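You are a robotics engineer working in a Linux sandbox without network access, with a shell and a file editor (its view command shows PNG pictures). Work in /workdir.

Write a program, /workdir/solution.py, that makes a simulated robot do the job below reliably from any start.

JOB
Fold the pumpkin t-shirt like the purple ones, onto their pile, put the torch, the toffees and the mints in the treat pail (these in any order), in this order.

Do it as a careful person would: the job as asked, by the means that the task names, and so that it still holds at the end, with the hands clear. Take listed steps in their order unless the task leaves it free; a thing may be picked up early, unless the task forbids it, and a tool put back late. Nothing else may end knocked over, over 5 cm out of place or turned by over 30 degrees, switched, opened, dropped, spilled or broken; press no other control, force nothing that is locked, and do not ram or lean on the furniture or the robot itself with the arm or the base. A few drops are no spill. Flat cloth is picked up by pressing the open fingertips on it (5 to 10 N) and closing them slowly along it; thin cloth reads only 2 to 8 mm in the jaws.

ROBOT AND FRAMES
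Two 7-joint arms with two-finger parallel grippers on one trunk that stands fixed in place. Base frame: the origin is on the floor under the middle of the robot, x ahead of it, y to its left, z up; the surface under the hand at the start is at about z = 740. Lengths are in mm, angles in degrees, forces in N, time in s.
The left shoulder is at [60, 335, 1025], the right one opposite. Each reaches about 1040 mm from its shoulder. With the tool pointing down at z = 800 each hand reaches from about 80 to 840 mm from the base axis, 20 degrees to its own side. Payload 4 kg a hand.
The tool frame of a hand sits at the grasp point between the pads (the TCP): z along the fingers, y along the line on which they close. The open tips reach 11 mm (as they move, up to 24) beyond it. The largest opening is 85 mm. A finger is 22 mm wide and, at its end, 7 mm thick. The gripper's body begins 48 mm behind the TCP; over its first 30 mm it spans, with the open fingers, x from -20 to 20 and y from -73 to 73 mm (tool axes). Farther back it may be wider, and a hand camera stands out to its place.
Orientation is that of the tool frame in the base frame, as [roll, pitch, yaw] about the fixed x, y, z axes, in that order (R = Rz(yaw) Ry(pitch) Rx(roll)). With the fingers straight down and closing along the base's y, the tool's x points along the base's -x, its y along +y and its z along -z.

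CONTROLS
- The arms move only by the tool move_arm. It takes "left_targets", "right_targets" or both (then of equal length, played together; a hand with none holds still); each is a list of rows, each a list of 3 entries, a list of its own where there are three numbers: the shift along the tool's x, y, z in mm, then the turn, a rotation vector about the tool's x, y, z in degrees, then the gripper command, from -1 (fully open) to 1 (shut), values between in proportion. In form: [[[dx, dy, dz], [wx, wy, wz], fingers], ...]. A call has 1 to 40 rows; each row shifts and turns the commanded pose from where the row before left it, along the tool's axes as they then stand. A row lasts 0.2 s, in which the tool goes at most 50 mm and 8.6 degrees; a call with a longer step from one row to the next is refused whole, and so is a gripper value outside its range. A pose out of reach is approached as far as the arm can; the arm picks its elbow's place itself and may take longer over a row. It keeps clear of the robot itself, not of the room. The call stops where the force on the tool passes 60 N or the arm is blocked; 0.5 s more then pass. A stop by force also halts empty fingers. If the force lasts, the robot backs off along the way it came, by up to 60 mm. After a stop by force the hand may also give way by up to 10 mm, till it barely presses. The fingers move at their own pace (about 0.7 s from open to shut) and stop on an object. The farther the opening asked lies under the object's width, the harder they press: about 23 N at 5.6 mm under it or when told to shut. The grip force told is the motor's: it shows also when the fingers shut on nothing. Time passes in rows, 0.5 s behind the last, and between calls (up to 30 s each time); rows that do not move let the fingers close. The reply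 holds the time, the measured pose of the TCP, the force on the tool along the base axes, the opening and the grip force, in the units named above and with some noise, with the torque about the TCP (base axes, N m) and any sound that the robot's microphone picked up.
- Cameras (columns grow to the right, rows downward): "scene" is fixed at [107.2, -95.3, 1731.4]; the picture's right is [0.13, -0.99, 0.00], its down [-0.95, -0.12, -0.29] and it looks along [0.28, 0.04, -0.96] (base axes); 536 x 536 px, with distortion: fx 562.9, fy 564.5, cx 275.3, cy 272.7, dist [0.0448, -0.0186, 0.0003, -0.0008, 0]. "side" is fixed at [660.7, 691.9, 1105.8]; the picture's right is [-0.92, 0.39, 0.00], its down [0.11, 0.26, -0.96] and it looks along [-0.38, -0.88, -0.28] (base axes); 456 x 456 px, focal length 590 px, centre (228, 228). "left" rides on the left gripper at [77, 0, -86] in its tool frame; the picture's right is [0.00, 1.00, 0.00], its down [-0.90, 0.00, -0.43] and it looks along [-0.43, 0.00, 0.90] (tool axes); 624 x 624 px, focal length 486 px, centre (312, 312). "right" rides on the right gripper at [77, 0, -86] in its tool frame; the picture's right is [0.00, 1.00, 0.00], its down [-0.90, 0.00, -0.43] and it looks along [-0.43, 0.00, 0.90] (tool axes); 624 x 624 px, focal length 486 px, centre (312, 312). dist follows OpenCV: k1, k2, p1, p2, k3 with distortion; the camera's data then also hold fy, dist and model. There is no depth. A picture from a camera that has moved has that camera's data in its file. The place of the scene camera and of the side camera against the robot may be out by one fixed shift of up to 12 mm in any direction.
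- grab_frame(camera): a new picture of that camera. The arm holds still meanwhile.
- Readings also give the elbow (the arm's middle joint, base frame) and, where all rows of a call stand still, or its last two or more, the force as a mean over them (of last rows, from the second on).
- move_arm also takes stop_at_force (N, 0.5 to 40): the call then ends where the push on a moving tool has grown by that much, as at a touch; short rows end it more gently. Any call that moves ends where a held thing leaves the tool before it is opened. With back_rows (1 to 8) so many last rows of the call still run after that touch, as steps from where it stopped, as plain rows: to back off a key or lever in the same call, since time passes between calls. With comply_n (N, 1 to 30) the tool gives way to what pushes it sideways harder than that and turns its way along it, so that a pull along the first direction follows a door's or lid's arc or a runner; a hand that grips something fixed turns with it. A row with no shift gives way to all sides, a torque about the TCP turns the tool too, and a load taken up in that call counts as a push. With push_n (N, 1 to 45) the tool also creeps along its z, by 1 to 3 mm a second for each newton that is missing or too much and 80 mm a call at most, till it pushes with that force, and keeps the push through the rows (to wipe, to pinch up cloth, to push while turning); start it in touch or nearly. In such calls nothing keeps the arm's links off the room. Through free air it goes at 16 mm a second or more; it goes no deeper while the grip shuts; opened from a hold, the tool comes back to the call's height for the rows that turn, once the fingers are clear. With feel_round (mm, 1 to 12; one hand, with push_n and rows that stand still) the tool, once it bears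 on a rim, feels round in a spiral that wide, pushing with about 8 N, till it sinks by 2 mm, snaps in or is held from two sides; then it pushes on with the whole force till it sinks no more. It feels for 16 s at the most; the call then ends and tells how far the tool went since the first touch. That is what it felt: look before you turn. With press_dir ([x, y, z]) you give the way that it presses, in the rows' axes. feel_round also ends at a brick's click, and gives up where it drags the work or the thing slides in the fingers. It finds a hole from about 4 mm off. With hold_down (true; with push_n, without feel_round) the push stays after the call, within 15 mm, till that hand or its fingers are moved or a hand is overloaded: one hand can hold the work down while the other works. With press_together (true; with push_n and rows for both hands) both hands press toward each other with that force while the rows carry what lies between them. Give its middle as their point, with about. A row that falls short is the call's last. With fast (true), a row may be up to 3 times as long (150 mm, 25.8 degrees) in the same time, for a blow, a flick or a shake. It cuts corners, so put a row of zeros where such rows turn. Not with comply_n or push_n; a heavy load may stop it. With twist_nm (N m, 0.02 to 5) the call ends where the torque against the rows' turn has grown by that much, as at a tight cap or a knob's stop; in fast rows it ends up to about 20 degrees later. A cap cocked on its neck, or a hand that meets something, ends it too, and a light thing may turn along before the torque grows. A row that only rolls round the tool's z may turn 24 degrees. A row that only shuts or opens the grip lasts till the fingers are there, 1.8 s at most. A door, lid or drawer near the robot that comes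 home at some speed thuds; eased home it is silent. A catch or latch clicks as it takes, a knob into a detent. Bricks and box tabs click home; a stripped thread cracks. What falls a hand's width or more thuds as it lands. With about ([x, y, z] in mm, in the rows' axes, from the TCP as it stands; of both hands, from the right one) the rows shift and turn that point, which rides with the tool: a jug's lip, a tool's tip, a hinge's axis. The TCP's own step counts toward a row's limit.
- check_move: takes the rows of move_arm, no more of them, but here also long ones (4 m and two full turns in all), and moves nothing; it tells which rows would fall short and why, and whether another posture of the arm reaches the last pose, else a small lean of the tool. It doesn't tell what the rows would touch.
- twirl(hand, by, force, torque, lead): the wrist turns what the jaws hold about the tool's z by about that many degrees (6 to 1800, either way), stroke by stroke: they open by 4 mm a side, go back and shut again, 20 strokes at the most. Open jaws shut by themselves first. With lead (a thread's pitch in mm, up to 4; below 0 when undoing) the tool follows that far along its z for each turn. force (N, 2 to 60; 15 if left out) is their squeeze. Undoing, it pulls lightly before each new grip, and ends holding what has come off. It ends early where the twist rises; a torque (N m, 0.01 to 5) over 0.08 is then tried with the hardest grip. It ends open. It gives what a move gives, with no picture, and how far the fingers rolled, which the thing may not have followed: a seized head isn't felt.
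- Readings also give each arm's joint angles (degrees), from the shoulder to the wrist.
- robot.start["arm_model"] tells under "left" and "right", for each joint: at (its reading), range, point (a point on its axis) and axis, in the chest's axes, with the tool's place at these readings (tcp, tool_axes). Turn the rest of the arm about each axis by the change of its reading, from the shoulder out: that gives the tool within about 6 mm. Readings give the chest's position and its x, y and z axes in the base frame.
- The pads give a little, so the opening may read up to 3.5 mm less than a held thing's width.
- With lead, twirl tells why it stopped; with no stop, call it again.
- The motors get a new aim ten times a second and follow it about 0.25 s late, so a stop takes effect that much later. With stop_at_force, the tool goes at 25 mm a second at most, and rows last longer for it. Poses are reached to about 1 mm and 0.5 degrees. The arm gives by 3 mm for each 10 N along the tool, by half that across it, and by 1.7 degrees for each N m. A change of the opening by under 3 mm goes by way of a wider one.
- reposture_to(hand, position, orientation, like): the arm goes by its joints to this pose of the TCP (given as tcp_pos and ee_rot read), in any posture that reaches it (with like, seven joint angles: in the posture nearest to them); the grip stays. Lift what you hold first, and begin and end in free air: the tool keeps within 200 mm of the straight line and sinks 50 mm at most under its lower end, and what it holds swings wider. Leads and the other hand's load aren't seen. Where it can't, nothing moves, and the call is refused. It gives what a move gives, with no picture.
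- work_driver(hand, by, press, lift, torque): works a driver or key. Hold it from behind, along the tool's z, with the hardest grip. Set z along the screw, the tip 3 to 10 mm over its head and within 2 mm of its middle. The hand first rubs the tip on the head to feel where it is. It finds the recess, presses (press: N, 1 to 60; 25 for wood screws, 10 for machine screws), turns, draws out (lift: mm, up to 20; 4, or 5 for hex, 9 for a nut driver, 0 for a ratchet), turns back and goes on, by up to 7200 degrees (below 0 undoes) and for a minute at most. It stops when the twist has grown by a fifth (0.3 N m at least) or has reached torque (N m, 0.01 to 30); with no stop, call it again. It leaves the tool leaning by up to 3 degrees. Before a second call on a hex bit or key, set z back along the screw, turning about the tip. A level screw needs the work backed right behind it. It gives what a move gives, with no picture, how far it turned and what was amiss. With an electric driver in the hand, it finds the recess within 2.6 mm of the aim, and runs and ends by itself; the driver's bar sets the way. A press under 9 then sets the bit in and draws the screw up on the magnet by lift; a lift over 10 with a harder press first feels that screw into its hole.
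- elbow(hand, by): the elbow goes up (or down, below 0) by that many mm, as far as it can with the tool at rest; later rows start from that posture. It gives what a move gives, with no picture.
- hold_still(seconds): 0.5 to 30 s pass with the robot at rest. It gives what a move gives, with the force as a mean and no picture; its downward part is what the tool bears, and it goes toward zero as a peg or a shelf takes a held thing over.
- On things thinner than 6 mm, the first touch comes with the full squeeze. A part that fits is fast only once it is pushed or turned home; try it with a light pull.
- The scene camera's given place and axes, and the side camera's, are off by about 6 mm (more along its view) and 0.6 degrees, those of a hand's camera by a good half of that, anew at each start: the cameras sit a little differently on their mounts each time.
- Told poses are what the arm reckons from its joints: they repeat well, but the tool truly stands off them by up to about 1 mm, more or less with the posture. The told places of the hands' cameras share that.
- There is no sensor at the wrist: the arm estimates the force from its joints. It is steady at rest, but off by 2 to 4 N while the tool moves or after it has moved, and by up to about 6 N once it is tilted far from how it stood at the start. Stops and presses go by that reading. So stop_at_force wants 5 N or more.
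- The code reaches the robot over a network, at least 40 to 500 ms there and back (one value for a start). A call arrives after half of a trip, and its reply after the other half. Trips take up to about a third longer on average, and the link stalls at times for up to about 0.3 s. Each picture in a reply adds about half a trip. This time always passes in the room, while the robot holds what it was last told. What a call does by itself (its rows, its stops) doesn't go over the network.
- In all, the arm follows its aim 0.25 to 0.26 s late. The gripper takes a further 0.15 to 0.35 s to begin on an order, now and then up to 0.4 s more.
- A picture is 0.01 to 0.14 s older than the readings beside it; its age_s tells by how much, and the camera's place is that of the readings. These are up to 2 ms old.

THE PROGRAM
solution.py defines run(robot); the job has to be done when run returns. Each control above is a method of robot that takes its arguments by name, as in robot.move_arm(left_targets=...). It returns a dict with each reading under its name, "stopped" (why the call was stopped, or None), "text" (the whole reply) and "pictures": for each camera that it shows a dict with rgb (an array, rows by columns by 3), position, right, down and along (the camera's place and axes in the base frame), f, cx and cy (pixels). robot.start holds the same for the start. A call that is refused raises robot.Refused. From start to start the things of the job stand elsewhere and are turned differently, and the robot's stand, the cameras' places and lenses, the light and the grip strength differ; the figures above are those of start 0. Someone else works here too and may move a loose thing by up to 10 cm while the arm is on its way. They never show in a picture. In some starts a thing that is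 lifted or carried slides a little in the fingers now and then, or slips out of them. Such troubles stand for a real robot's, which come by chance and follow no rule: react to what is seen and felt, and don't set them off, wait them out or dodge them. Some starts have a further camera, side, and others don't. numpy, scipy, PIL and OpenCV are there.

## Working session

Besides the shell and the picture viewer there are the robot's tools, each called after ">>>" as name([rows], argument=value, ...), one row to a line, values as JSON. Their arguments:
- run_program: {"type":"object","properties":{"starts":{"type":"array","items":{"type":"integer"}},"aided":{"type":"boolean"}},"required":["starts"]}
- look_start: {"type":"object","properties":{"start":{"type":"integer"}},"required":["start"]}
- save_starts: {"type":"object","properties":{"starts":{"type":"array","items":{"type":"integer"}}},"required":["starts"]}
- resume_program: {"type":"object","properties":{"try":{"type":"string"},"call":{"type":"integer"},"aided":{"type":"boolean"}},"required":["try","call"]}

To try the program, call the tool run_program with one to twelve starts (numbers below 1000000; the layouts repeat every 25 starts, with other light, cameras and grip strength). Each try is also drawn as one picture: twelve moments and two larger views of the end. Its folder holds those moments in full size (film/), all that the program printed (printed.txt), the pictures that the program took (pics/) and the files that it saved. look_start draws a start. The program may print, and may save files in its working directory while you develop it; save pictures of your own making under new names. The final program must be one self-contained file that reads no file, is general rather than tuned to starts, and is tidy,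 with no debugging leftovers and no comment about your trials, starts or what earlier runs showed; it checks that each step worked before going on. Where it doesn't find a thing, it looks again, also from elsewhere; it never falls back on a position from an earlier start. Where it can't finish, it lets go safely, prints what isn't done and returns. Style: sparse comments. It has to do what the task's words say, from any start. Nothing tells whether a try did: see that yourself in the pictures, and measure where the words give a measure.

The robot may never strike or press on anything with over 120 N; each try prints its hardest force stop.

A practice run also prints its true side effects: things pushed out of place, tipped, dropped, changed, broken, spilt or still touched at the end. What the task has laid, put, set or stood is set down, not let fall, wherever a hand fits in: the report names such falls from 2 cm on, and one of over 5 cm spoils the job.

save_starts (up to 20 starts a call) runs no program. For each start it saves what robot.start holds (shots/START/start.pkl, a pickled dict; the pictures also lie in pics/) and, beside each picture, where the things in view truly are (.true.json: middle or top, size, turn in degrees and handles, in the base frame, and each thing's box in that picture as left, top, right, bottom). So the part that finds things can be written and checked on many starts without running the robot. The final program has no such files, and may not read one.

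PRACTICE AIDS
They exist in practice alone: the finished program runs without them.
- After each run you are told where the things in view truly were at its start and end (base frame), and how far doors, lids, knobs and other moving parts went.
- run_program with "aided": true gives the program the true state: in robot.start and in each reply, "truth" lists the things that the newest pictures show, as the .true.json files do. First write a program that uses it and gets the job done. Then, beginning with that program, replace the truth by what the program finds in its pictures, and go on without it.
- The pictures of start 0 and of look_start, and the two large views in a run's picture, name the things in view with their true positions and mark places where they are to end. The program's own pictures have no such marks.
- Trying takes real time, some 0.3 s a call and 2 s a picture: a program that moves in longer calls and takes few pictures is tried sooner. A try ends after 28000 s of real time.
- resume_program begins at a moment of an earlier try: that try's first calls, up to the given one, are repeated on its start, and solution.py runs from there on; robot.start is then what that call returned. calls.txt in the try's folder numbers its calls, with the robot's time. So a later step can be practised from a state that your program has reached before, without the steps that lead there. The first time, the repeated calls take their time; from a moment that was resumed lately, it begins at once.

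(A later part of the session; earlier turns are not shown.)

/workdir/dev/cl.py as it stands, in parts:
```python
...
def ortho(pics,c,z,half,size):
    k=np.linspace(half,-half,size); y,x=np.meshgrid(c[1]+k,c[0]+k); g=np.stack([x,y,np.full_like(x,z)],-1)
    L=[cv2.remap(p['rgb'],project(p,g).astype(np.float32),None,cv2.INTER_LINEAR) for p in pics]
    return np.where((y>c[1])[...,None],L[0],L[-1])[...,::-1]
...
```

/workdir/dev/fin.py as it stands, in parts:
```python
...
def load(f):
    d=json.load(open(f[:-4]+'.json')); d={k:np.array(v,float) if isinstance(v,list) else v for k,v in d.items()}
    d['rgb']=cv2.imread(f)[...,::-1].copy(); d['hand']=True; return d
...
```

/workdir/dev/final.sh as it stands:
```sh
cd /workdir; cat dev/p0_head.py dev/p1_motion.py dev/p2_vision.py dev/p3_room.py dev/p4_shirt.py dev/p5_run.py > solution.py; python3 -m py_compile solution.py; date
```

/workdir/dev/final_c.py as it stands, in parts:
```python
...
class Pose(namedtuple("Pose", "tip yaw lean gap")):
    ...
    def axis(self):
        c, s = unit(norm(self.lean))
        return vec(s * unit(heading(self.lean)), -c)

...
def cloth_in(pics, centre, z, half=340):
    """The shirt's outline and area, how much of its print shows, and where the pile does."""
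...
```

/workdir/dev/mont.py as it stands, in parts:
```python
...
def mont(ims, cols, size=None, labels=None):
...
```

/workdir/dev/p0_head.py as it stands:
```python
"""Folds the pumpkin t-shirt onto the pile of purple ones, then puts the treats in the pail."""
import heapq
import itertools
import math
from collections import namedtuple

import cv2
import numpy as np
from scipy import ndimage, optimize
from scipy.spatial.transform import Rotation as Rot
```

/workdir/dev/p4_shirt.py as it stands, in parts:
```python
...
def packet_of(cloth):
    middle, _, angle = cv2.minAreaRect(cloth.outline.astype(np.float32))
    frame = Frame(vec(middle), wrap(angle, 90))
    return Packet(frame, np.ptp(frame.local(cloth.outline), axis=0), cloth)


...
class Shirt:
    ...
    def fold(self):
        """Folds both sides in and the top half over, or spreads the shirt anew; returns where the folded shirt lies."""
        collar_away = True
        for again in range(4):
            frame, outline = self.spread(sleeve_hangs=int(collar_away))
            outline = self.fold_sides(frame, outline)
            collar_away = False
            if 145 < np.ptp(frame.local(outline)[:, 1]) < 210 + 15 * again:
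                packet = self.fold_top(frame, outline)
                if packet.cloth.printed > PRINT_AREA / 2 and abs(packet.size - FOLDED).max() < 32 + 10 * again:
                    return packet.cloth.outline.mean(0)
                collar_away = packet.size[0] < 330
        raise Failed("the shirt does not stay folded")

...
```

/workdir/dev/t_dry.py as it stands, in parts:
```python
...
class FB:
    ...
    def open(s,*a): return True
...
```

```bash
cd /workdir; sed -n 18,36p dev/t_dry.py; cat > dev/t_pr.py <<'E'
import sys; sys.argv=['x','0']
exec(open('/workdir/dev/fin.py').read().split("if __name__=='__main__':\n    rows")[0])
exec(open('/workdir/dev/p3_room.py').read()); exec(open('/workdir/dev/p4_shirt.py').read())
out=[]
for r in sorted(glob.glob('/workdir/runs/02[5-9]_start*')+glob.glob('/workdir/runs/030_start*')):
    fs=sorted(glob.glob(r+'/v*pkl'))
    for a,b in list(zip(fs,fs[1:]))[::-1]:
        if not('left' in a and 'right' in b): continue
        ds=[pickle.load(open(f,'rb')) for f in (a,b)]
        if not ds[0]['who'].startswith('look<fold') : continue
        ps=[d['pic'] for d in ds]; cl=cloth_in(ps,np.mean([axis(p,745) for p in ps],0),745)
        if cl and cl.area<55000: out.append((int(cl.printed),r[-13:],packet_of(cl).size.round().tolist()))
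        break
print(len(out),*sorted(out)[:10],sep='\n')
E
python3 dev/t_pr.py
```

```text
    pts=np.array(pts,float); return np.vstack([np.linspace(a,b,int(norm(b-a))+1) for a,b in zip(pts,np.roll(pts,-1,0))])
half=[(13,0),(11,25),(4,42),(-1,52),(13,68),(24,90),(41,130),(100,240),(185,200),(160,163),(445,158)]
mir=lambda h:[(s,-t) for s,t in h[::-1]]
sh_=[(13,0),(-1,52),(25,92),(445,92)]
flat,one,strip=poly(half+mir(half)),poly(half+mir(sh_)),poly(sh_+mir(sh_))
up=poly([(390,-200),(390,200),(300,200),(300,150),(40,150),(40,-150),(300,-150),(300,-200)])
pk=poly([(-110,-95),(110,-95),(110,95),(-110,95)])
for (x,y),pile in (((325,0),(555,-585)),((327,150),(555,-235)),((427,-155),(655,-835)),((427,0),(655,-535)),((325,-105),(455,-735)),((427,-75),(655,-735)),((325,0),(455,-835))):
    b=FB(); r=Room(b); sh=Shirt(r,(x,y)); r.heap=vec(500,y)
    at=vec(x+25,y); looks=[up+(x,y),flat+at,up+(x,y),flat+at,one+at,strip+at,pk+at+(335,0)]; areas=[110000,120000,110000,148000,1,1,1]
    sh.look=lambda z=0:Cloth(looks.pop(0),areas.pop(0),0,[])
    sh.heap_grips=lambda:{h:pinch_pose(h,(500,y+SIDE[h]*60),0) for h in HANDS}
    seq=[pk+at+(335,0),pk+(pile[0]+15,y),pk+pile+(0,25),pk+pile+(-20,0),pk+pile]
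    sh.look_at=lambda p,z:(look_pose("right", p, 430, above=5),Cloth(seq.pop(0),1,1,[]))[1]
    r.locate=lambda *a:namedtuple('T','place turn')(vec(pile),0.0)
    try:
        p=sh.fold(); n=len(b.log); sh.pile_up(p); print(x,y,pile,'ok',len(looks),len(seq),max(norm(p.lean) for h,p in b.log[:n]), b.log[-4][1])
        if len(sys.argv)>1:
            for h,p in b.log[n:]: print(h,p)
44
(1114, '027_start1656', [218.0, 198.0])
(1199, '027_start1798', [232.0, 179.0])
(1216, '027_start1695', [225.0, 221.0])
(1515, '027_start1728', [216.0, 184.0])
(1515, '028_start1805', [217.0, 196.0])
(1544, '027_start1731', [219.0, 180.0])
(1559, '028_start2059', [212.0, 188.0])
(1574, '028_start1849', [233.0, 210.0])
(1600, '027_start1686', [222.0, 218.0])
(1699, '029_start2114', [226.0, 205.0])
```

```bash
cd /workdir; sed -i 's|packet_of(cl).size.round().tolist()))|packet_of(cl).size.round().tolist(),ortho(ps,packet_of(cl).frame.origin,745,150,300)))|; s|^print(len(out).*|out.sort(key=lambda o:o[0]); print([o[:2] for o in out]); cv2.imwrite("/workdir/viz/m2.png",mont([o[3] for o in out[:18]],6,300,[f"{o[0]} {o[1]}" for o in out[:18]]))|' dev/t_pr.py; python3 dev/t_pr.py; sed -n '/^def colours/,/^def /p' dev/p2_vision.py;  sed -n '/^def from_above/,/^def /p' dev/p2_vision.py
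```

```text
[(1114, '027_start1656'), (1199, '027_start1798'), (1216, '027_start1695'), (1515, '027_start1728'), (1515, '028_start1805'), (1544, '027_start1731'), (1559, '028_start2059'), (1574, '028_start1849'), (1600, '027_start1686'), (1699, '029_start2114'), (1798, '030_start2147'), (1991, '030_start2134'), (2263, '030_start2146'), (2278, '029_start2102'), (2334, '030_start2143'), (2377, '028_start1986'), (2391, '028_start1856'), (2504, '027_start1721'), (2550, '028_start1895'), (2595, '027_start1770'), (2613, '030_start2130'), (2627, '029_start2101'), (2627, '029_start2107'), (2641, '029_start2113'), (2688, '028_start2037'), (2696, '030_start2137'), (2709, '030_start2131'), (2748, '027_start1783'), (2748, '030_start2136'), (2754, '030_start2133'), (2802, '029_start2100'), (2806, '029_start2110'), (2844, '029_start2117'), (2851, '027_start1652'), (2865, '028_start1933'), (2896, '029_start2115'), (2922, '027_start1766'), (2930, '030_start2145'), (2944, '028_start2003'), (2968, '029_start2119'), (2973, '028_start1916'), (3007, '030_start2128'), (3071, '030_start2141'), (3104, '029_start2104')]
def colours(pic):
    """Masks of the picture by colour, judged against the wood so that the light cancels out."""
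    if "masks" not in pic:
        rgb = cv2.GaussianBlur(pic["rgb"].astype(np.float32), (0, 0), 0.8)
        red, green, blue = np.moveaxis(np.log(rgb + 4), -1, 0)
        a, b, lit = red - green, green - blue, rgb.max(-1)
        woody = (a > 0.04) & (a < 0.37) & (b > 0.2) & (b < 0.55) & (lit > 70) & (lit < 250)
        a0, b0, lit0 = (np.median(v[woody]) for v in (a, b, lit)) if woody.mean() > 0.01 else (0.22, 0.36, 190)
        a, b = a - a0, b - b0
        masks = {
            "wood": (a > -0.24) & (a < 0.1) & (abs(b) < 0.2) & (lit > 50),
            "shirt": (a - 0.1 * b > 0.11) & (b > -0.18) & (b > a - 0.4) & (b < a + 0.4) & (lit > 45)
            | (rgb[..., 0] > 245) & (a > -0.08) & (b > 0.16) & (b < 0.48),
            "print": (lit < 0.68 * lit0) & (a < 0.15) & (b < -0.05) & (b > -0.5),
            "pile": (b < -0.55) & (a > -0.12) & (lit > 35),
            "pail": (a < -0.3) & (b > 0.1) & (lit > 20),
            "torch": (b > 0.5) & (a > -0.24) & (a < 0.15) & (lit > 60),
            "toffees": (a < -0.28) & (b < -0.56) & (lit > 40),
            "mints": (a > 0.17) & (b < a - 0.44) & (b > -0.5) & (b < 0.25) & (lit > 50),
        }
        masks = {name: morph(m, cv2.MORPH_OPEN, 2 if name in ("mints", "toffees") else 3) for name, m in masks.items()}
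        glare, _ = ndimage.label((b < -0.2) & (lit > 0.85 * lit0))
        small = np.bincount(glare.ravel()) < 12000
        for name in ("mints", "toffees"):
            touching = np.bincount(glare[morph(masks[name], cv2.MORPH_DILATE, 3)], minlength=len(small)) > 5
            masks[name] |= (small & touching)[glare]
        pic["masks"] = masks
    return pic["masks"]


def blobs(mask, least=30):
def from_above(pics, name, centre, z, half=340):
    """A mask laid out on the level z at 1 mm a cell; of two pictures, each gives its own side."""
    x, y = np.meshgrid(centre[0] + np.arange(-half, half), centre[1] + np.arange(-half, half))
    grid = np.stack([x, y, np.full_like(x, z)], -1)
    layers = [cv2.remap(colours(pic)[name].astype(np.float32), project(pic, grid).astype(np.float32), None,
                        cv2.INTER_LINEAR) > 0.5 for pic in pics]
    return np.where(y > centre[1], layers[0], layers[-1])


Cloth = namedtuple("Cloth", "outline area printed purple")


def cloth_in(pics, centre, z, half=340):
```

View /workdir/viz/m2.png

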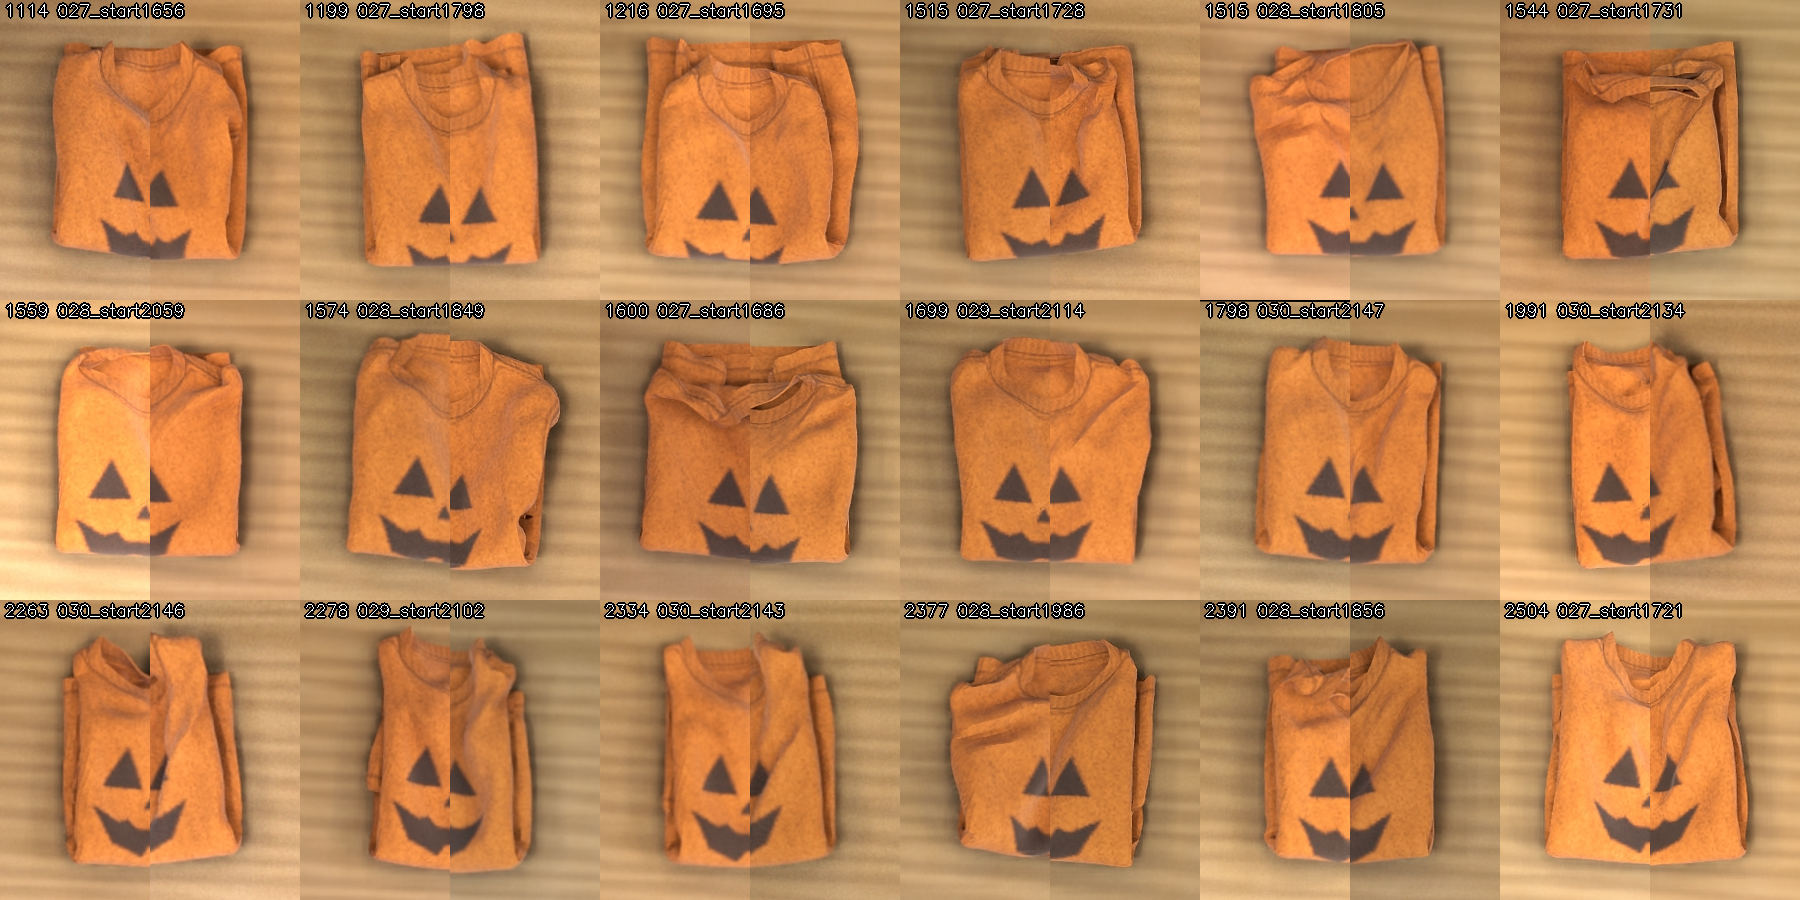

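```bash
cd /workdir; sed -i 's|PRINT_AREA / 2|PRINT_AREA / 3|' dev/p4_shirt.py; sed -i 's|Cloth(looks.pop(0),areas.pop(0),0,\[\])|Cloth(looks.pop(0),areas.pop(0),2900*(not looks),[])|; s|p=sh.fold();|sh.pick_up(); p=sh.fold();|' dev/t_dry.py; sh dev/final.sh; cp solution.py dev/final_c.py; python3 dev/t_dry.py 2>&1 | tail -8 | cut -c1-150; wc -l solution.py
```

```text
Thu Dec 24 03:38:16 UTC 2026
325 0 (555, -585) ok 0 0 45.0 Pose(tip=array([ 649., -585.,  795.]), yaw=-89.99999999999999, lean=array([-10.,   0.]), gap=0.0)
327 150 (555, -235) ok 0 0 45.0 Pose(tip=array([ 649., -235.,  795.]), yaw=90.0, lean=array([-10.,   0.]), gap=0.0)
427 -155 (655, -835) ok 0 1 45.0 Pose(tip=array([ 657., -912.,  795.]), yaw=0.0, lean=array([45.,  5.]), gap=0.0)
427 0 (655, -535) ok 0 0 48.44202385568573 Pose(tip=array([ 749., -535.,  795.]), yaw=-90.00000000000001, lean=array([ -3., -35.]), gap=0.0)
325 -105 (455, -735) ok 0 0 45.0 Pose(tip=array([ 549., -735.,  795.]), yaw=-90.0, lean=array([-10.,   0.]), gap=0.0)
427 -75 (655, -735) ok 0 1 52.45194970582292 Pose(tip=array([ 657., -812.,  795.]), yaw=0.0, lean=array([21.,  7.]), gap=0.0)
325 0 (455, -835) ok 0 0 45.0 Pose(tip=array([ 549., -835.,  795.]), yaw=-90.0, lean=array([-7., -9.]), gap=0.0)
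1365 solution.py
```

>>> run_program(starts=[2197,2199,2200,2204,2206,2207,2208,2210,2212,2216,2218,2223])

```text
start 2197: the program ran to its end; ended at 467 s after 223 calls; force stops 0; side effects: none; picture: runs/040_start2197/film.png
truly, at the start (base frame, mm): pumpkin t-shirt middle [550.0, -196.0, 775.0], its own corners (two of the hem, then the upper outer ends) [[504.0, -195.0, 743.0], [543.0, -207.0, 741.0], [585.0, -274.0, 741.0], [545.0, -92.0, 741.0]], the middle of its top edge [604.0, -189.0, 747.0], 21% lying open; torch middle [510.0, -10.0, 782.0], turned -98.0 degrees; treat pail top [716.0, 82.0, 744.0], turned -127.0 degrees; toffees middle [421.0, -10.0, 755.0], turned 64.0 degrees; mints middle [502.0, 223.0, 752.0], turned 10.0 degrees; treat pail middle [716.0, 82.0, 790.0], turned -127.0 degrees
truly, at the end (base frame, mm): pumpkin t-shirt middle [544.0, -638.0, 795.0], its own corners (two of the hem, then the upper outer ends) [[629.0, -628.0, 793.0], [630.0, -668.0, 792.0], [560.0, -641.0, 794.0], [566.0, -573.0, 796.0]], the middle of its top edge [653.0, -638.0, 787.0], 25% lying open; torch middle [689.0, 111.0, 786.0], turned -122.0 degrees; treat pail top [718.0, 88.0, 744.0], turned -129.0 degrees; toffees middle [737.0, 111.0, 759.0], turned 120.0 degrees; mints middle [716.0, 60.0, 756.0], turned -95.0 degrees; folded t-shirt middle [555.0, -636.0, 771.0], turned -88.0 degrees

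start 2199: the program ran to its end; ended at 448 s after 218 calls; force stops 0; side effects: none; picture: runs/040_start2199/film.png
truly, at the start (base frame, mm): pumpkin t-shirt middle [534.0, -132.0, 775.0], its own corners (two of the hem, then the upper outer ends) [[489.0, -145.0, 743.0], [531.0, -145.0, 741.0], [590.0, -196.0, 741.0], [498.0, -34.0, 741.0]], the middle of its top edge [584.0, -110.0, 746.0], 20% lying open; torch middle [376.0, 107.0, 782.0], turned -176.0 degrees; treat pail top [580.0, 106.0, 744.0], turned -107.0 degrees; toffees middle [284.0, 20.0, 755.0], turned -132.0 degrees; mints middle [338.0, 227.0, 752.0], turned -75.0 degrees; treat pail middle [580.0, 106.0, 790.0], turned -107.0 degrees
truly, at the end (base frame, mm): pumpkin t-shirt middle [451.0, -535.0, 795.0], its own corners (two of the hem, then the upper outer ends) [[529.0, -518.0, 795.0], [536.0, -565.0, 791.0], [467.0, -553.0, 790.0], [434.0, -505.0, 786.0]], the middle of its top edge [568.0, -537.0, 783.0], 28% lying open; torch middle [553.0, 134.0, 786.0], turned 142.0 degrees; treat pail top [583.0, 111.0, 744.0], turned -112.0 degrees; toffees middle [602.0, 137.0, 759.0], turned -100.0 degrees; mints middle [579.0, 84.0, 756.0], turned -98.0 degrees; folded t-shirt middle [455.0, -539.0, 771.0], turned -88.0 degrees

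start 2200: the program ran to its end; ended at 496 s after 241 calls; force stops 0; side effects: none; picture: runs/040_start2200/film.png
truly, at the start (base frame, mm): pumpkin t-shirt middle [573.0, -347.0, 775.0], its own corners (two of the hem, then the upper outer ends) [[528.0, -357.0, 743.0], [570.0, -359.0, 741.0], [626.0, -414.0, 741.0], [544.0, -247.0, 741.0]], the middle of its top edge [625.0, -327.0, 746.0], 21% lying open; torch middle [402.0, 203.0, 782.0], turned 5.0 degrees; treat pail top [551.0, -10.0, 744.0], turned 165.0 degrees; toffees middle [498.0, 201.0, 755.0], turned -78.0 degrees; mints middle [336.0, 12.0, 752.0], turned 129.0 degrees; treat pail middle [551.0, -10.0, 790.0], turned 165.0 degrees
truly, at the end (base frame, mm): pumpkin t-shirt middle [492.0, -682.0, 796.0], its own corners (two of the hem, then the upper outer ends) [[578.0, -641.0, 788.0], [589.0, -706.0, 792.0], [516.0, -696.0, 787.0], [488.0, -620.0, 791.0]], the middle of its top edge [599.0, -691.0, 787.0], 26% lying open; torch middle [524.0, 19.0, 786.0], turned -14.0 degrees; treat pail top [551.0, -6.0, 744.0], turned 163.0 degrees; toffees middle [572.0, 16.0, 759.0], turned -128.0 degrees; mints middle [542.0, -31.0, 756.0], turned 70.0 degrees; folded t-shirt middle [506.0, -698.0, 771.0], turned -87.0 degrees; folded t-shirt middle [515.0, -683.0, 750.0], turned -91.0 degrees

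start 2204: the program ran to its end; ended at 512 s after 252 calls; force stops 0; side effects: none; picture: runs/040_start2204/film.png
truly, at the start (base frame, mm): pumpkin t-shirt middle [671.0, -103.0, 775.0], its own corners (two of the hem, then the upper outer ends) [[625.0, -109.0, 743.0], [666.0, -116.0, 741.0], [717.0, -175.0, 741.0], [650.0, -1.0, 741.0]], the middle of its top edge [724.0, -89.0, 746.0], 20% lying open; torch middle [504.0, 169.0, 782.0], turned -8.0 degrees; treat pail top [663.0, 135.0, 744.0], turned 25.0 degrees; toffees middle [606.0, 313.0, 755.0], turned 124.0 degrees; mints middle [464.0, 253.0, 752.0], turned 56.0 degrees; treat pail middle [663.0, 135.0, 790.0], turned 25.0 degrees
truly, at the end (base frame, mm): pumpkin t-shirt middle [641.0, -533.0, 795.0], its own corners (two of the hem, then the upper outer ends) [[734.0, -467.0, 799.0], [717.0, -568.0, 789.0], [626.0, -546.0, 786.0], [648.0, -435.0, 788.0]], the middle of its top edge [754.0, -545.0, 783.0], 27% lying open; torch middle [630.0, 157.0, 786.0], turned -16.0 degrees; treat pail top [663.0, 142.0, 744.0], turned 18.0 degrees; toffees middle [678.0, 167.0, 759.0], turned 140.0 degrees; mints middle [659.0, 114.0, 756.0], turned -93.0 degrees

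start 2206: the program ran to its end; ended at 358 s after 176 calls; force stops 0; side effects: none; picture: runs/040_start2206/film.png
truly, at the start (base frame, mm): pumpkin t-shirt middle [561.0, 68.0, 775.0], its own corners (two of the hem, then the upper outer ends) [[521.0, 46.0, 743.0], [561.0, 55.0, 741.0], [630.0, 18.0, 741.0], [505.0, 156.0, 741.0]], the middle of its top edge [605.0, 101.0, 747.0], 21% lying open; torch middle [564.0, 581.0, 782.0], turned 26.0 degrees; treat pail top [722.0, 448.0, 744.0], turned -107.0 degrees; toffees middle [520.0, 297.0, 755.0], turned -96.0 degrees; mints middle [473.0, 512.0, 752.0], turned -8.0 degrees; treat pail middle [722.0, 448.0, 790.0], turned -107.0 degrees
truly, at the end (base frame, mm): pumpkin t-shirt middle [546.0, -336.0, 795.0], its own corners (two of the hem, then the upper outer ends) [[630.0, -354.0, 794.0], [624.0, -376.0, 787.0], [567.0, -328.0, 793.0], [551.0, -256.0, 791.0]], the middle of its top edge [655.0, -348.0, 783.0], 25% lying open; torch middle [686.0, 445.0, 786.0], turned 25.0 degrees; treat pail top [722.0, 448.0, 744.0], turned -106.0 degrees; toffees middle [726.0, 477.0, 759.0], turned -20.0 degrees; mints middle [734.0, 423.0, 756.0], turned -65.0 degrees

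start 2207: the program ran to its end; ended at 504 s after 268 calls; force stops 0; side effects: none; picture: runs/040_start2207/film.png
truly, at the start (base frame, mm): pumpkin t-shirt middle [547.0, -256.0, 775.0], its own corners (two of the hem, then the upper outer ends) [[503.0, -244.0, 743.0], [538.0, -265.0, 741.0], [563.0, -340.0, 741.0], [566.0, -153.0, 741.0]], the middle of its top edge [602.0, -262.0, 746.0], 20% lying open; torch middle [327.0, 178.0, 782.0], turned 152.0 degrees; treat pail top [627.0, 197.0, 744.0], turned -98.0 degrees; toffees middle [431.0, 145.0, 755.0], turned 169.0 degrees; mints middle [520.0, 11.0, 752.0], turned 24.0 degrees; treat pail middle [627.0, 197.0, 790.0], turned -98.0 degrees
truly, at the end (base frame, mm): pumpkin t-shirt middle [496.0, -579.0, 796.0], its own corners (two of the hem, then the upper outer ends) [[590.0, -522.0, 796.0], [566.0, -624.0, 790.0], [504.0, -587.0, 788.0], [464.0, -508.0, 809.0]], the middle of its top edge [610.0, -598.0, 783.0], 27% lying open; torch middle [598.0, 223.0, 786.0], turned 140.0 degrees; treat pail top [629.0, 202.0, 744.0], turned -98.0 degrees; toffees middle [645.0, 225.0, 759.0], turned -155.0 degrees; mints middle [632.0, 174.0, 770.0], turned -87.0 degrees; folded t-shirt middle [506.0, -590.0, 771.0], turned -88.0 degrees; folded t-shirt middle [515.0, -581.0, 750.0], turned -91.0 degrees

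start 2208: the program ran to its end; ended at 517 s after 258 calls; force stops 0; side effects: none; picture: runs/040_start2208/film.png
truly, at the start (base frame, mm): pumpkin t-shirt middle [503.0, -121.0, 775.0], its own corners (two of the hem, then the upper outer ends) [[464.0, -145.0, 743.0], [504.0, -135.0, 741.0], [574.0, -169.0, 741.0], [444.0, -36.0, 741.0]], the middle of its top edge [547.0, -87.0, 747.0], 21% lying open; torch middle [258.0, 202.0, 782.0], turned 54.0 degrees; treat pail top [575.0, 238.0, 744.0], turned -56.0 degrees; toffees middle [423.0, 314.0, 755.0], turned 164.0 degrees; mints middle [354.0, 158.0, 752.0], turned -36.0 degrees; treat pail middle [575.0, 238.0, 790.0], turned -56.0 degrees
truly, at the end (base frame, mm): pumpkin t-shirt middle [441.0, -440.0, 795.0], its own corners (two of the hem, then the upper outer ends) [[536.0, -437.0, 788.0], [530.0, -454.0, 791.0], [465.0, -429.0, 797.0], [447.0, -445.0, 786.0]], the middle of its top edge [547.0, -428.0, 791.0], 24% lying open; torch middle [544.0, 257.0, 786.0], turned 37.0 degrees; treat pail top [576.0, 241.0, 744.0], turned -55.0 degrees; toffees middle [590.0, 268.0, 759.0], turned -160.0 degrees; mints middle [578.0, 215.0, 756.0], turned -86.0 degrees

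start 2210: the program ran to its end; ended at 506 s after 249 calls; force stops 0; side effects: none; picture: runs/040_start2210/film.png
truly, at the start (base frame, mm): pumpkin t-shirt middle [496.0, -272.0, 775.0], its own corners (two of the hem, then the upper outer ends) [[451.0, -284.0, 743.0], [492.0, -285.0, 741.0], [551.0, -337.0, 741.0], [461.0, -173.0, 741.0]], the middle of its top edge [546.0, -250.0, 746.0], 20% lying open; torch middle [430.0, 91.0, 782.0], turned -24.0 degrees; treat pail top [594.0, 55.0, 744.0], turned -111.0 degrees; toffees middle [335.0, 144.0, 755.0], turned 133.0 degrees; mints middle [431.0, 10.0, 752.0], turned 124.0 degrees; treat pail middle [594.0, 55.0, 790.0], turned -111.0 degrees
truly, at the end (base frame, mm): pumpkin t-shirt middle [490.0, -682.0, 794.0], its own corners (two of the hem, then the upper outer ends) [[572.0, -638.0, 792.0], [574.0, -703.0, 790.0], [532.0, -653.0, 807.0], [498.0, -641.0, 793.0]], the middle of its top edge [601.0, -689.0, 783.0], 27% lying open; torch middle [569.0, 82.0, 786.0], turned -60.0 degrees; treat pail top [596.0, 58.0, 744.0], turned -115.0 degrees; toffees middle [617.0, 80.0, 759.0], turned -173.0 degrees; mints middle [591.0, 31.0, 756.0], turned 78.0 degrees; folded t-shirt middle [506.0, -697.0, 771.0], turned -86.0 degrees; folded t-shirt middle [515.0, -682.0, 750.0], turned -91.0 degrees

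start 2212: the program ran to its end; ended at 351 s after 183 calls; force stops 0; side effects: none; picture: runs/040_start2212/film.png
truly, at the start (base frame, mm): pumpkin t-shirt middle [525.0, -101.0, 775.0], its own corners (two of the hem, then the upper outer ends) [[481.0, -90.0, 743.0], [516.0, -111.0, 741.0], [543.0, -185.0, 741.0], [543.0, 2.0, 741.0]], the middle of its top edge [580.0, -106.0, 746.0], 20% lying open; torch middle [456.0, 258.0, 782.0], turned -146.0 degrees; treat pail top [632.0, 262.0, 744.0], turned -90.0 degrees; toffees middle [478.0, 109.0, 755.0], turned -47.0 degrees; mints middle [333.0, 272.0, 752.0], turned 173.0 degrees; treat pail middle [632.0, 262.0, 790.0], turned -90.0 degrees
truly, at the end (base frame, mm): pumpkin t-shirt middle [492.0, -534.0, 797.0], its own corners (two of the hem, then the upper outer ends) [[587.0, -499.0, 793.0], [585.0, -554.0, 791.0], [514.0, -522.0, 800.0], [448.0, -469.0, 794.0]], the middle of its top edge [597.0, -538.0, 786.0], 23% lying open; torch middle [598.0, 273.0, 786.0], turned -138.0 degrees; treat pail top [632.0, 259.0, 744.0], turned -91.0 degrees; toffees middle [643.0, 288.0, 759.0], turned -35.0 degrees; mints middle [636.0, 233.0, 756.0], turned 98.0 degrees; folded t-shirt middle [505.0, -535.0, 771.0], turned -89.0 degrees

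start 2216: the program ran to its end; ended at 467 s after 246 calls; force stops 0; side effects: none; picture: runs/040_start2216/film.png
truly, at the start (base frame, mm): pumpkin t-shirt middle [609.0, 61.0, 775.0], its own corners (two of the hem, then the upper outer ends) [[563.0, 64.0, 743.0], [602.0, 50.0, 741.0], [640.0, -18.0, 741.0], [609.0, 166.0, 741.0]], the middle of its top edge [664.0, 65.0, 746.0], 21% lying open; torch middle [466.0, 293.0, 782.0], turned 150.0 degrees; treat pail top [679.0, 364.0, 744.0], turned -68.0 degrees; toffees middle [471.0, 569.0, 755.0], turned -51.0 degrees; mints middle [422.0, 399.0, 752.0], turned -5.0 degrees; treat pail middle [679.0, 364.0, 790.0], turned -68.0 degrees
truly, at the end (base frame, mm): pumpkin t-shirt middle [594.0, -294.0, 795.0], its own corners (two of the hem, then the upper outer ends) [[672.0, -315.0, 785.0], [664.0, -340.0, 794.0], [601.0, -257.0, 809.0], [597.0, -229.0, 784.0]], the middle of its top edge [693.0, -254.0, 784.0], 28% lying open; torch middle [643.0, 377.0, 786.0], turned 134.0 degrees; treat pail top [679.0, 368.0, 744.0], turned -69.0 degrees; toffees middle [685.0, 399.0, 759.0], turned -20.0 degrees; mints middle [686.0, 341.0, 756.0], turned -72.0 degrees
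Not done: the shirt lies on its pile, but over 25 mm off the pile's size or edges.

start 2218: the program ran to its end; ended at 462 s after 226 calls; force stops 0; side effects: none; picture: runs/040_start2218/film.png
truly, at the start (base frame, mm): pumpkin t-shirt middle [681.0, -328.0, 775.0], its own corners (two of the hem, then the upper outer ends) [[639.0, -348.0, 743.0], [680.0, -341.0, 741.0], [748.0, -381.0, 741.0], [629.0, -238.0, 741.0]], the middle of its top edge [727.0, -297.0, 747.0], 21% lying open; torch middle [575.0, -60.0, 782.0], turned -26.0 degrees; treat pail top [721.0, 33.0, 744.0], turned -126.0 degrees; toffees middle [670.0, 298.0, 755.0], turned 96.0 degrees; mints middle [554.0, 16.0, 752.0], turned 162.0 degrees; treat pail middle [721.0, 33.0, 790.0], turned -126.0 degrees
truly, at the end (base frame, mm): pumpkin t-shirt middle [649.0, -633.0, 795.0], its own corners (two of the hem, then the upper outer ends) [[733.0, -584.0, 791.0], [716.0, -707.0, 797.0], [664.0, -603.0, 796.0], [702.0, -653.0, 787.0]], the middle of its top edge [756.0, -645.0, 783.0], 26% lying open; torch middle [672.0, 70.0, 786.0], turned -48.0 degrees; treat pail top [702.0, 48.0, 744.0], turned -125.0 degrees; toffees middle [718.0, 72.0, 759.0], turned -156.0 degrees; mints middle [697.0, 21.0, 756.0], turned 81.0 degrees

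start 2223: the program ran to its end; ended at 402 s after 207 calls; force stops 0; side effects: none; picture: runs/040_start2223/film.png
truly, at the start (base frame, mm): pumpkin t-shirt middle [503.0, -95.0, 775.0], its own corners (two of the hem, then the upper outer ends) [[458.0, -103.0, 743.0], [499.0, -107.0, 741.0], [553.0, -164.0, 741.0], [477.0, 6.0, 741.0]], the middle of its top edge [555.0, -77.0, 746.0], 21% lying open; torch middle [466.0, 386.0, 782.0], turned 19.0 degrees; treat pail top [619.0, 184.0, 744.0], turned -56.0 degrees; toffees middle [369.0, -11.0, 755.0], turned 162.0 degrees; mints middle [298.0, 40.0, 752.0], turned -83.0 degrees; treat pail middle [619.0, 184.0, 790.0], turned -56.0 degrees
truly, at the end (base frame, mm): pumpkin t-shirt middle [437.0, -541.0, 796.0], its own corners (two of the hem, then the upper outer ends) [[516.0, -485.0, 791.0], [507.0, -568.0, 784.0], [451.0, -572.0, 797.0], [439.0, -459.0, 792.0]], the middle of its top edge [549.0, -543.0, 783.0], 26% lying open; torch middle [589.0, 206.0, 786.0], turned 1.0 degrees; treat pail top [620.0, 188.0, 744.0], turned -57.0 degrees; toffees middle [633.0, 214.0, 759.0], turned 178.0 degrees; mints middle [620.0, 160.0, 756.0], turned -89.0 degrees; folded t-shirt middle [456.0, -546.0, 771.0], turned -86.0 degrees
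```

```bash
cd /workdir; python3 dev/fin.py 040
```

```text
2197 178_right.png [ 556. -639.] a2.0 [219. 190.]
2199 182_right.png [ 464. -539.] a-1.1 [223. 206.]
2200 208_right.png [ 508. -681.] a2.4 [222. 186.]
2204 208_right.png [ 650. -525.] a2.7 [217. 203.]
2206 146_right.png [ 556. -339.] a-4.5 [212. 187.]
2207 235_right.png [ 511. -582.] a-1.6 [230. 202.]
2208 224_right.png [ 449. -437.] a0.0 [226. 174.]
2210 216_right.png [ 498. -682.] a2.1 [219. 202.]
2212 136_right.png [ 501. -536.] a-2.0 [217. 177.]
2216 213_right.png [ 599. -289.] a0.0 [223. 231.]
2218 192_right.png [ 652. -629.] a-2.8 [212. 198.]
2223 166_right.png [ 447. -543.] a0.0 [230. 197.]
```

View /workdir/viz/m2.png

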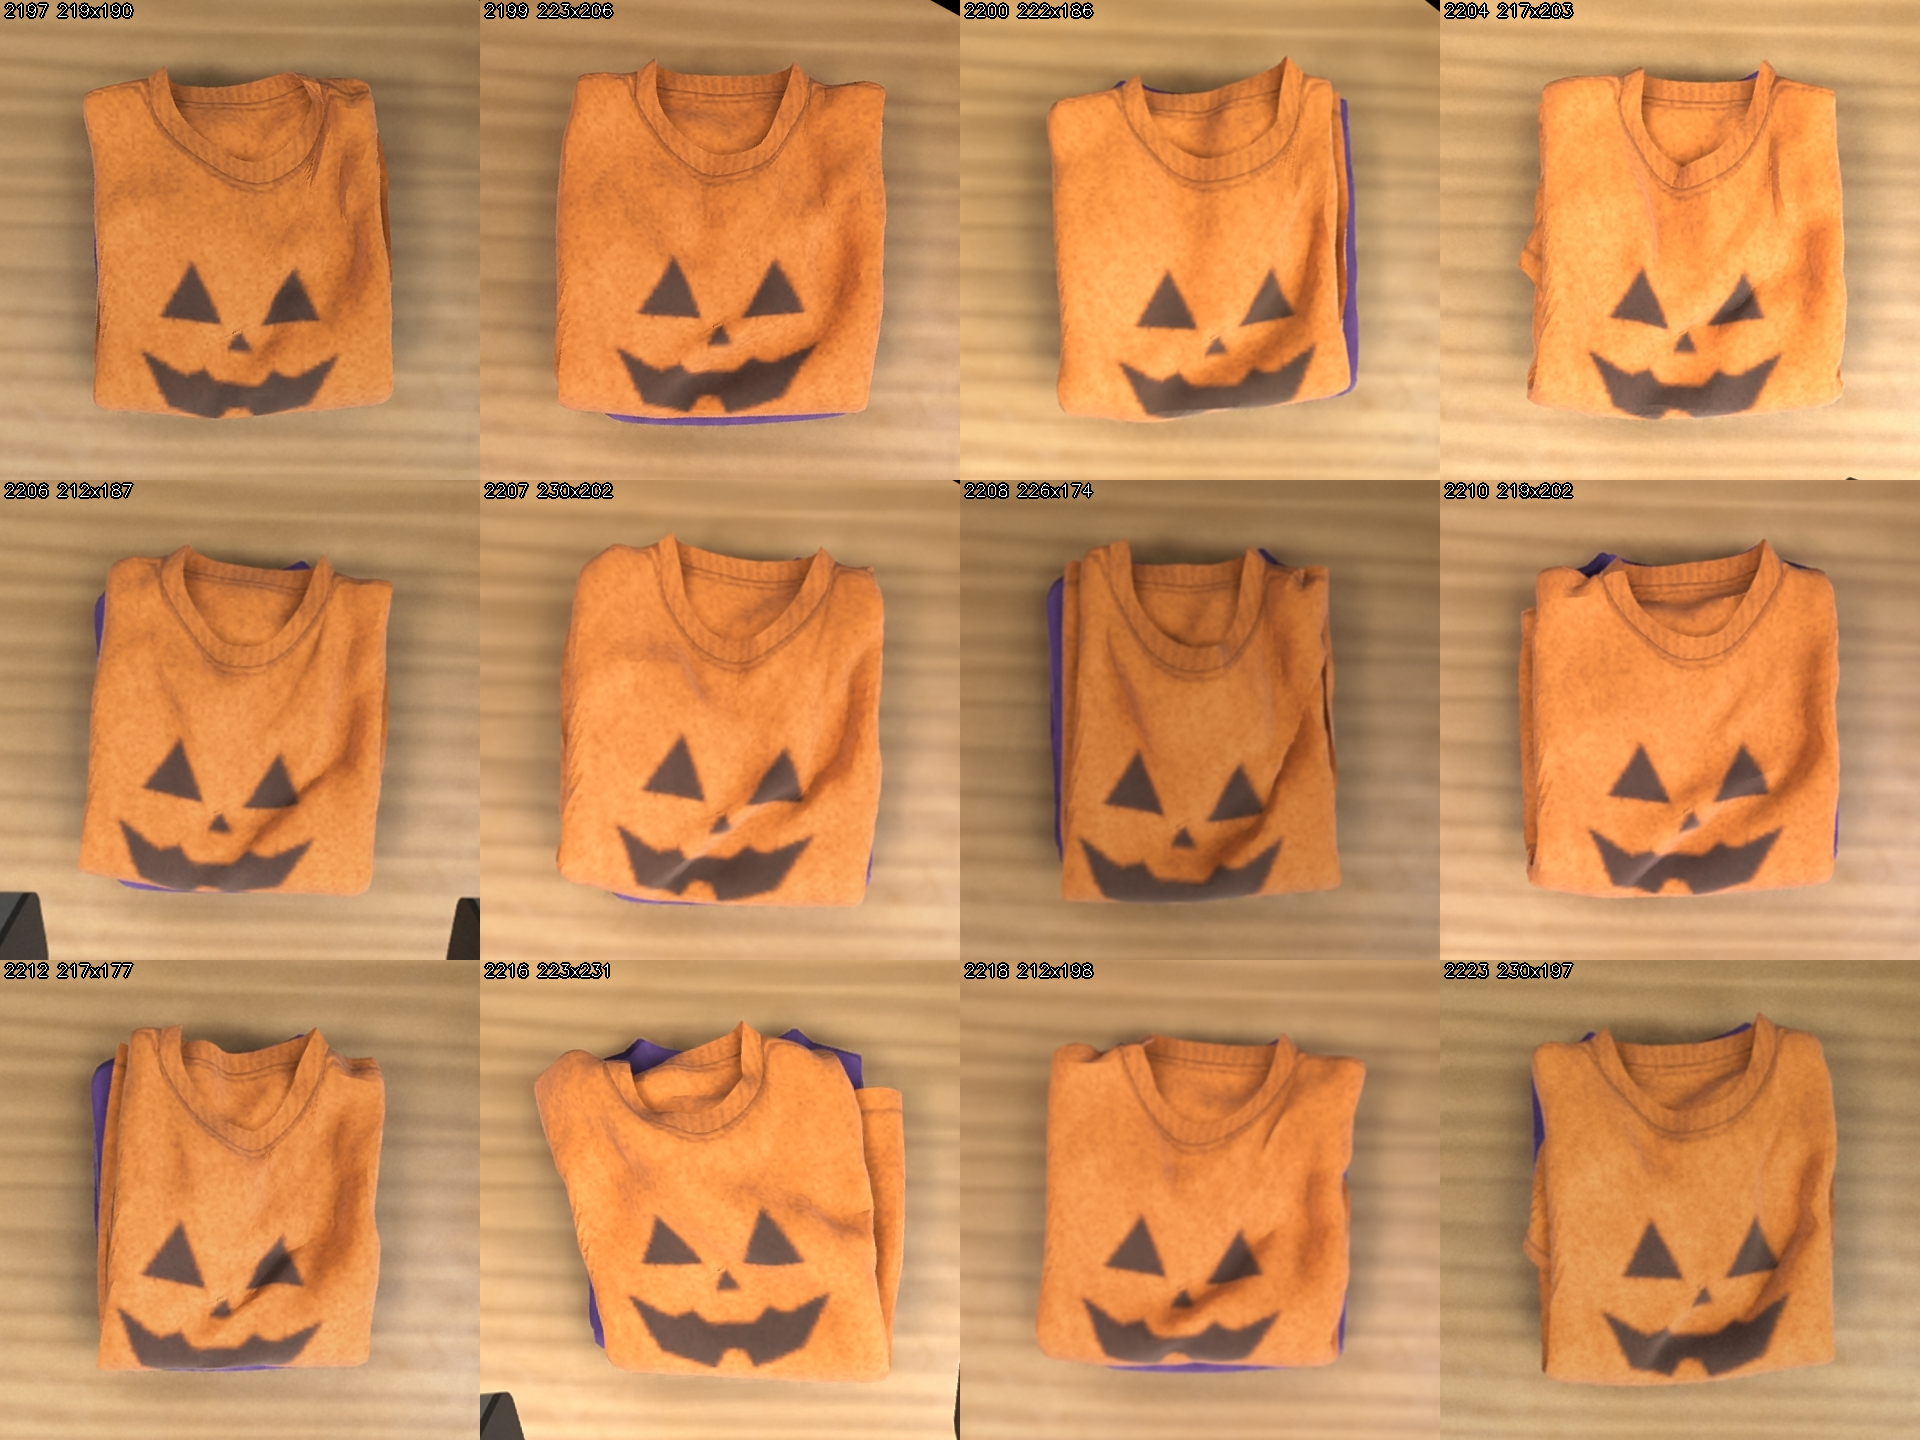

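```bash
cd /workdir; cat > dev/t_tow.py <<'E'
import sys; R=sys.argv[1]; sys.argv=['x','0']
exec(open('/workdir/dev/fin.py').read().split("if __name__=='__main__':\n    rows")[0])
exec(open('/workdir/dev/p3_room.py').read()); exec(open('/workdir/dev/p4_shirt.py').read())
r='/workdir/runs/'+R; fs=sorted(glob.glob(r+'/pics/*.png'))
calls=[l.split()[0] for l in open(r+'/calls.txt') if 'grab' in l]
fs=[f for f in fs if not os.path.basename(f).startswith('000')]
ims=[];nm=[]
for f,c in zip(fs,calls):
    if 'right' not in f: continue
    p=load(f); n=os.path.basename(f)[:3]
    if p['position'][2]<1000: ims.append(cv2.resize(p['rgb'][...,::-1],(380,380))); nm.append(f'{n} c{c}'); continue
    cl=cloth_in([p],axis(p,750),750)
    if not cl or cl.area>85000: continue
    pk=packet_of(cl); h=160 if cl.area<55000 else 250
    ims.append(ortho([p],pk.frame.origin,750,h,380)); nm.append(f'{n} c{c} {pk.frame.origin.round()} {pk.size.round()}')
cv2.imwrite('/workdir/viz/m2.png',mont(ims,5,380,nm))
E
python3 dev/t_tow.py 040_start2216
```

```text
(no output)
```

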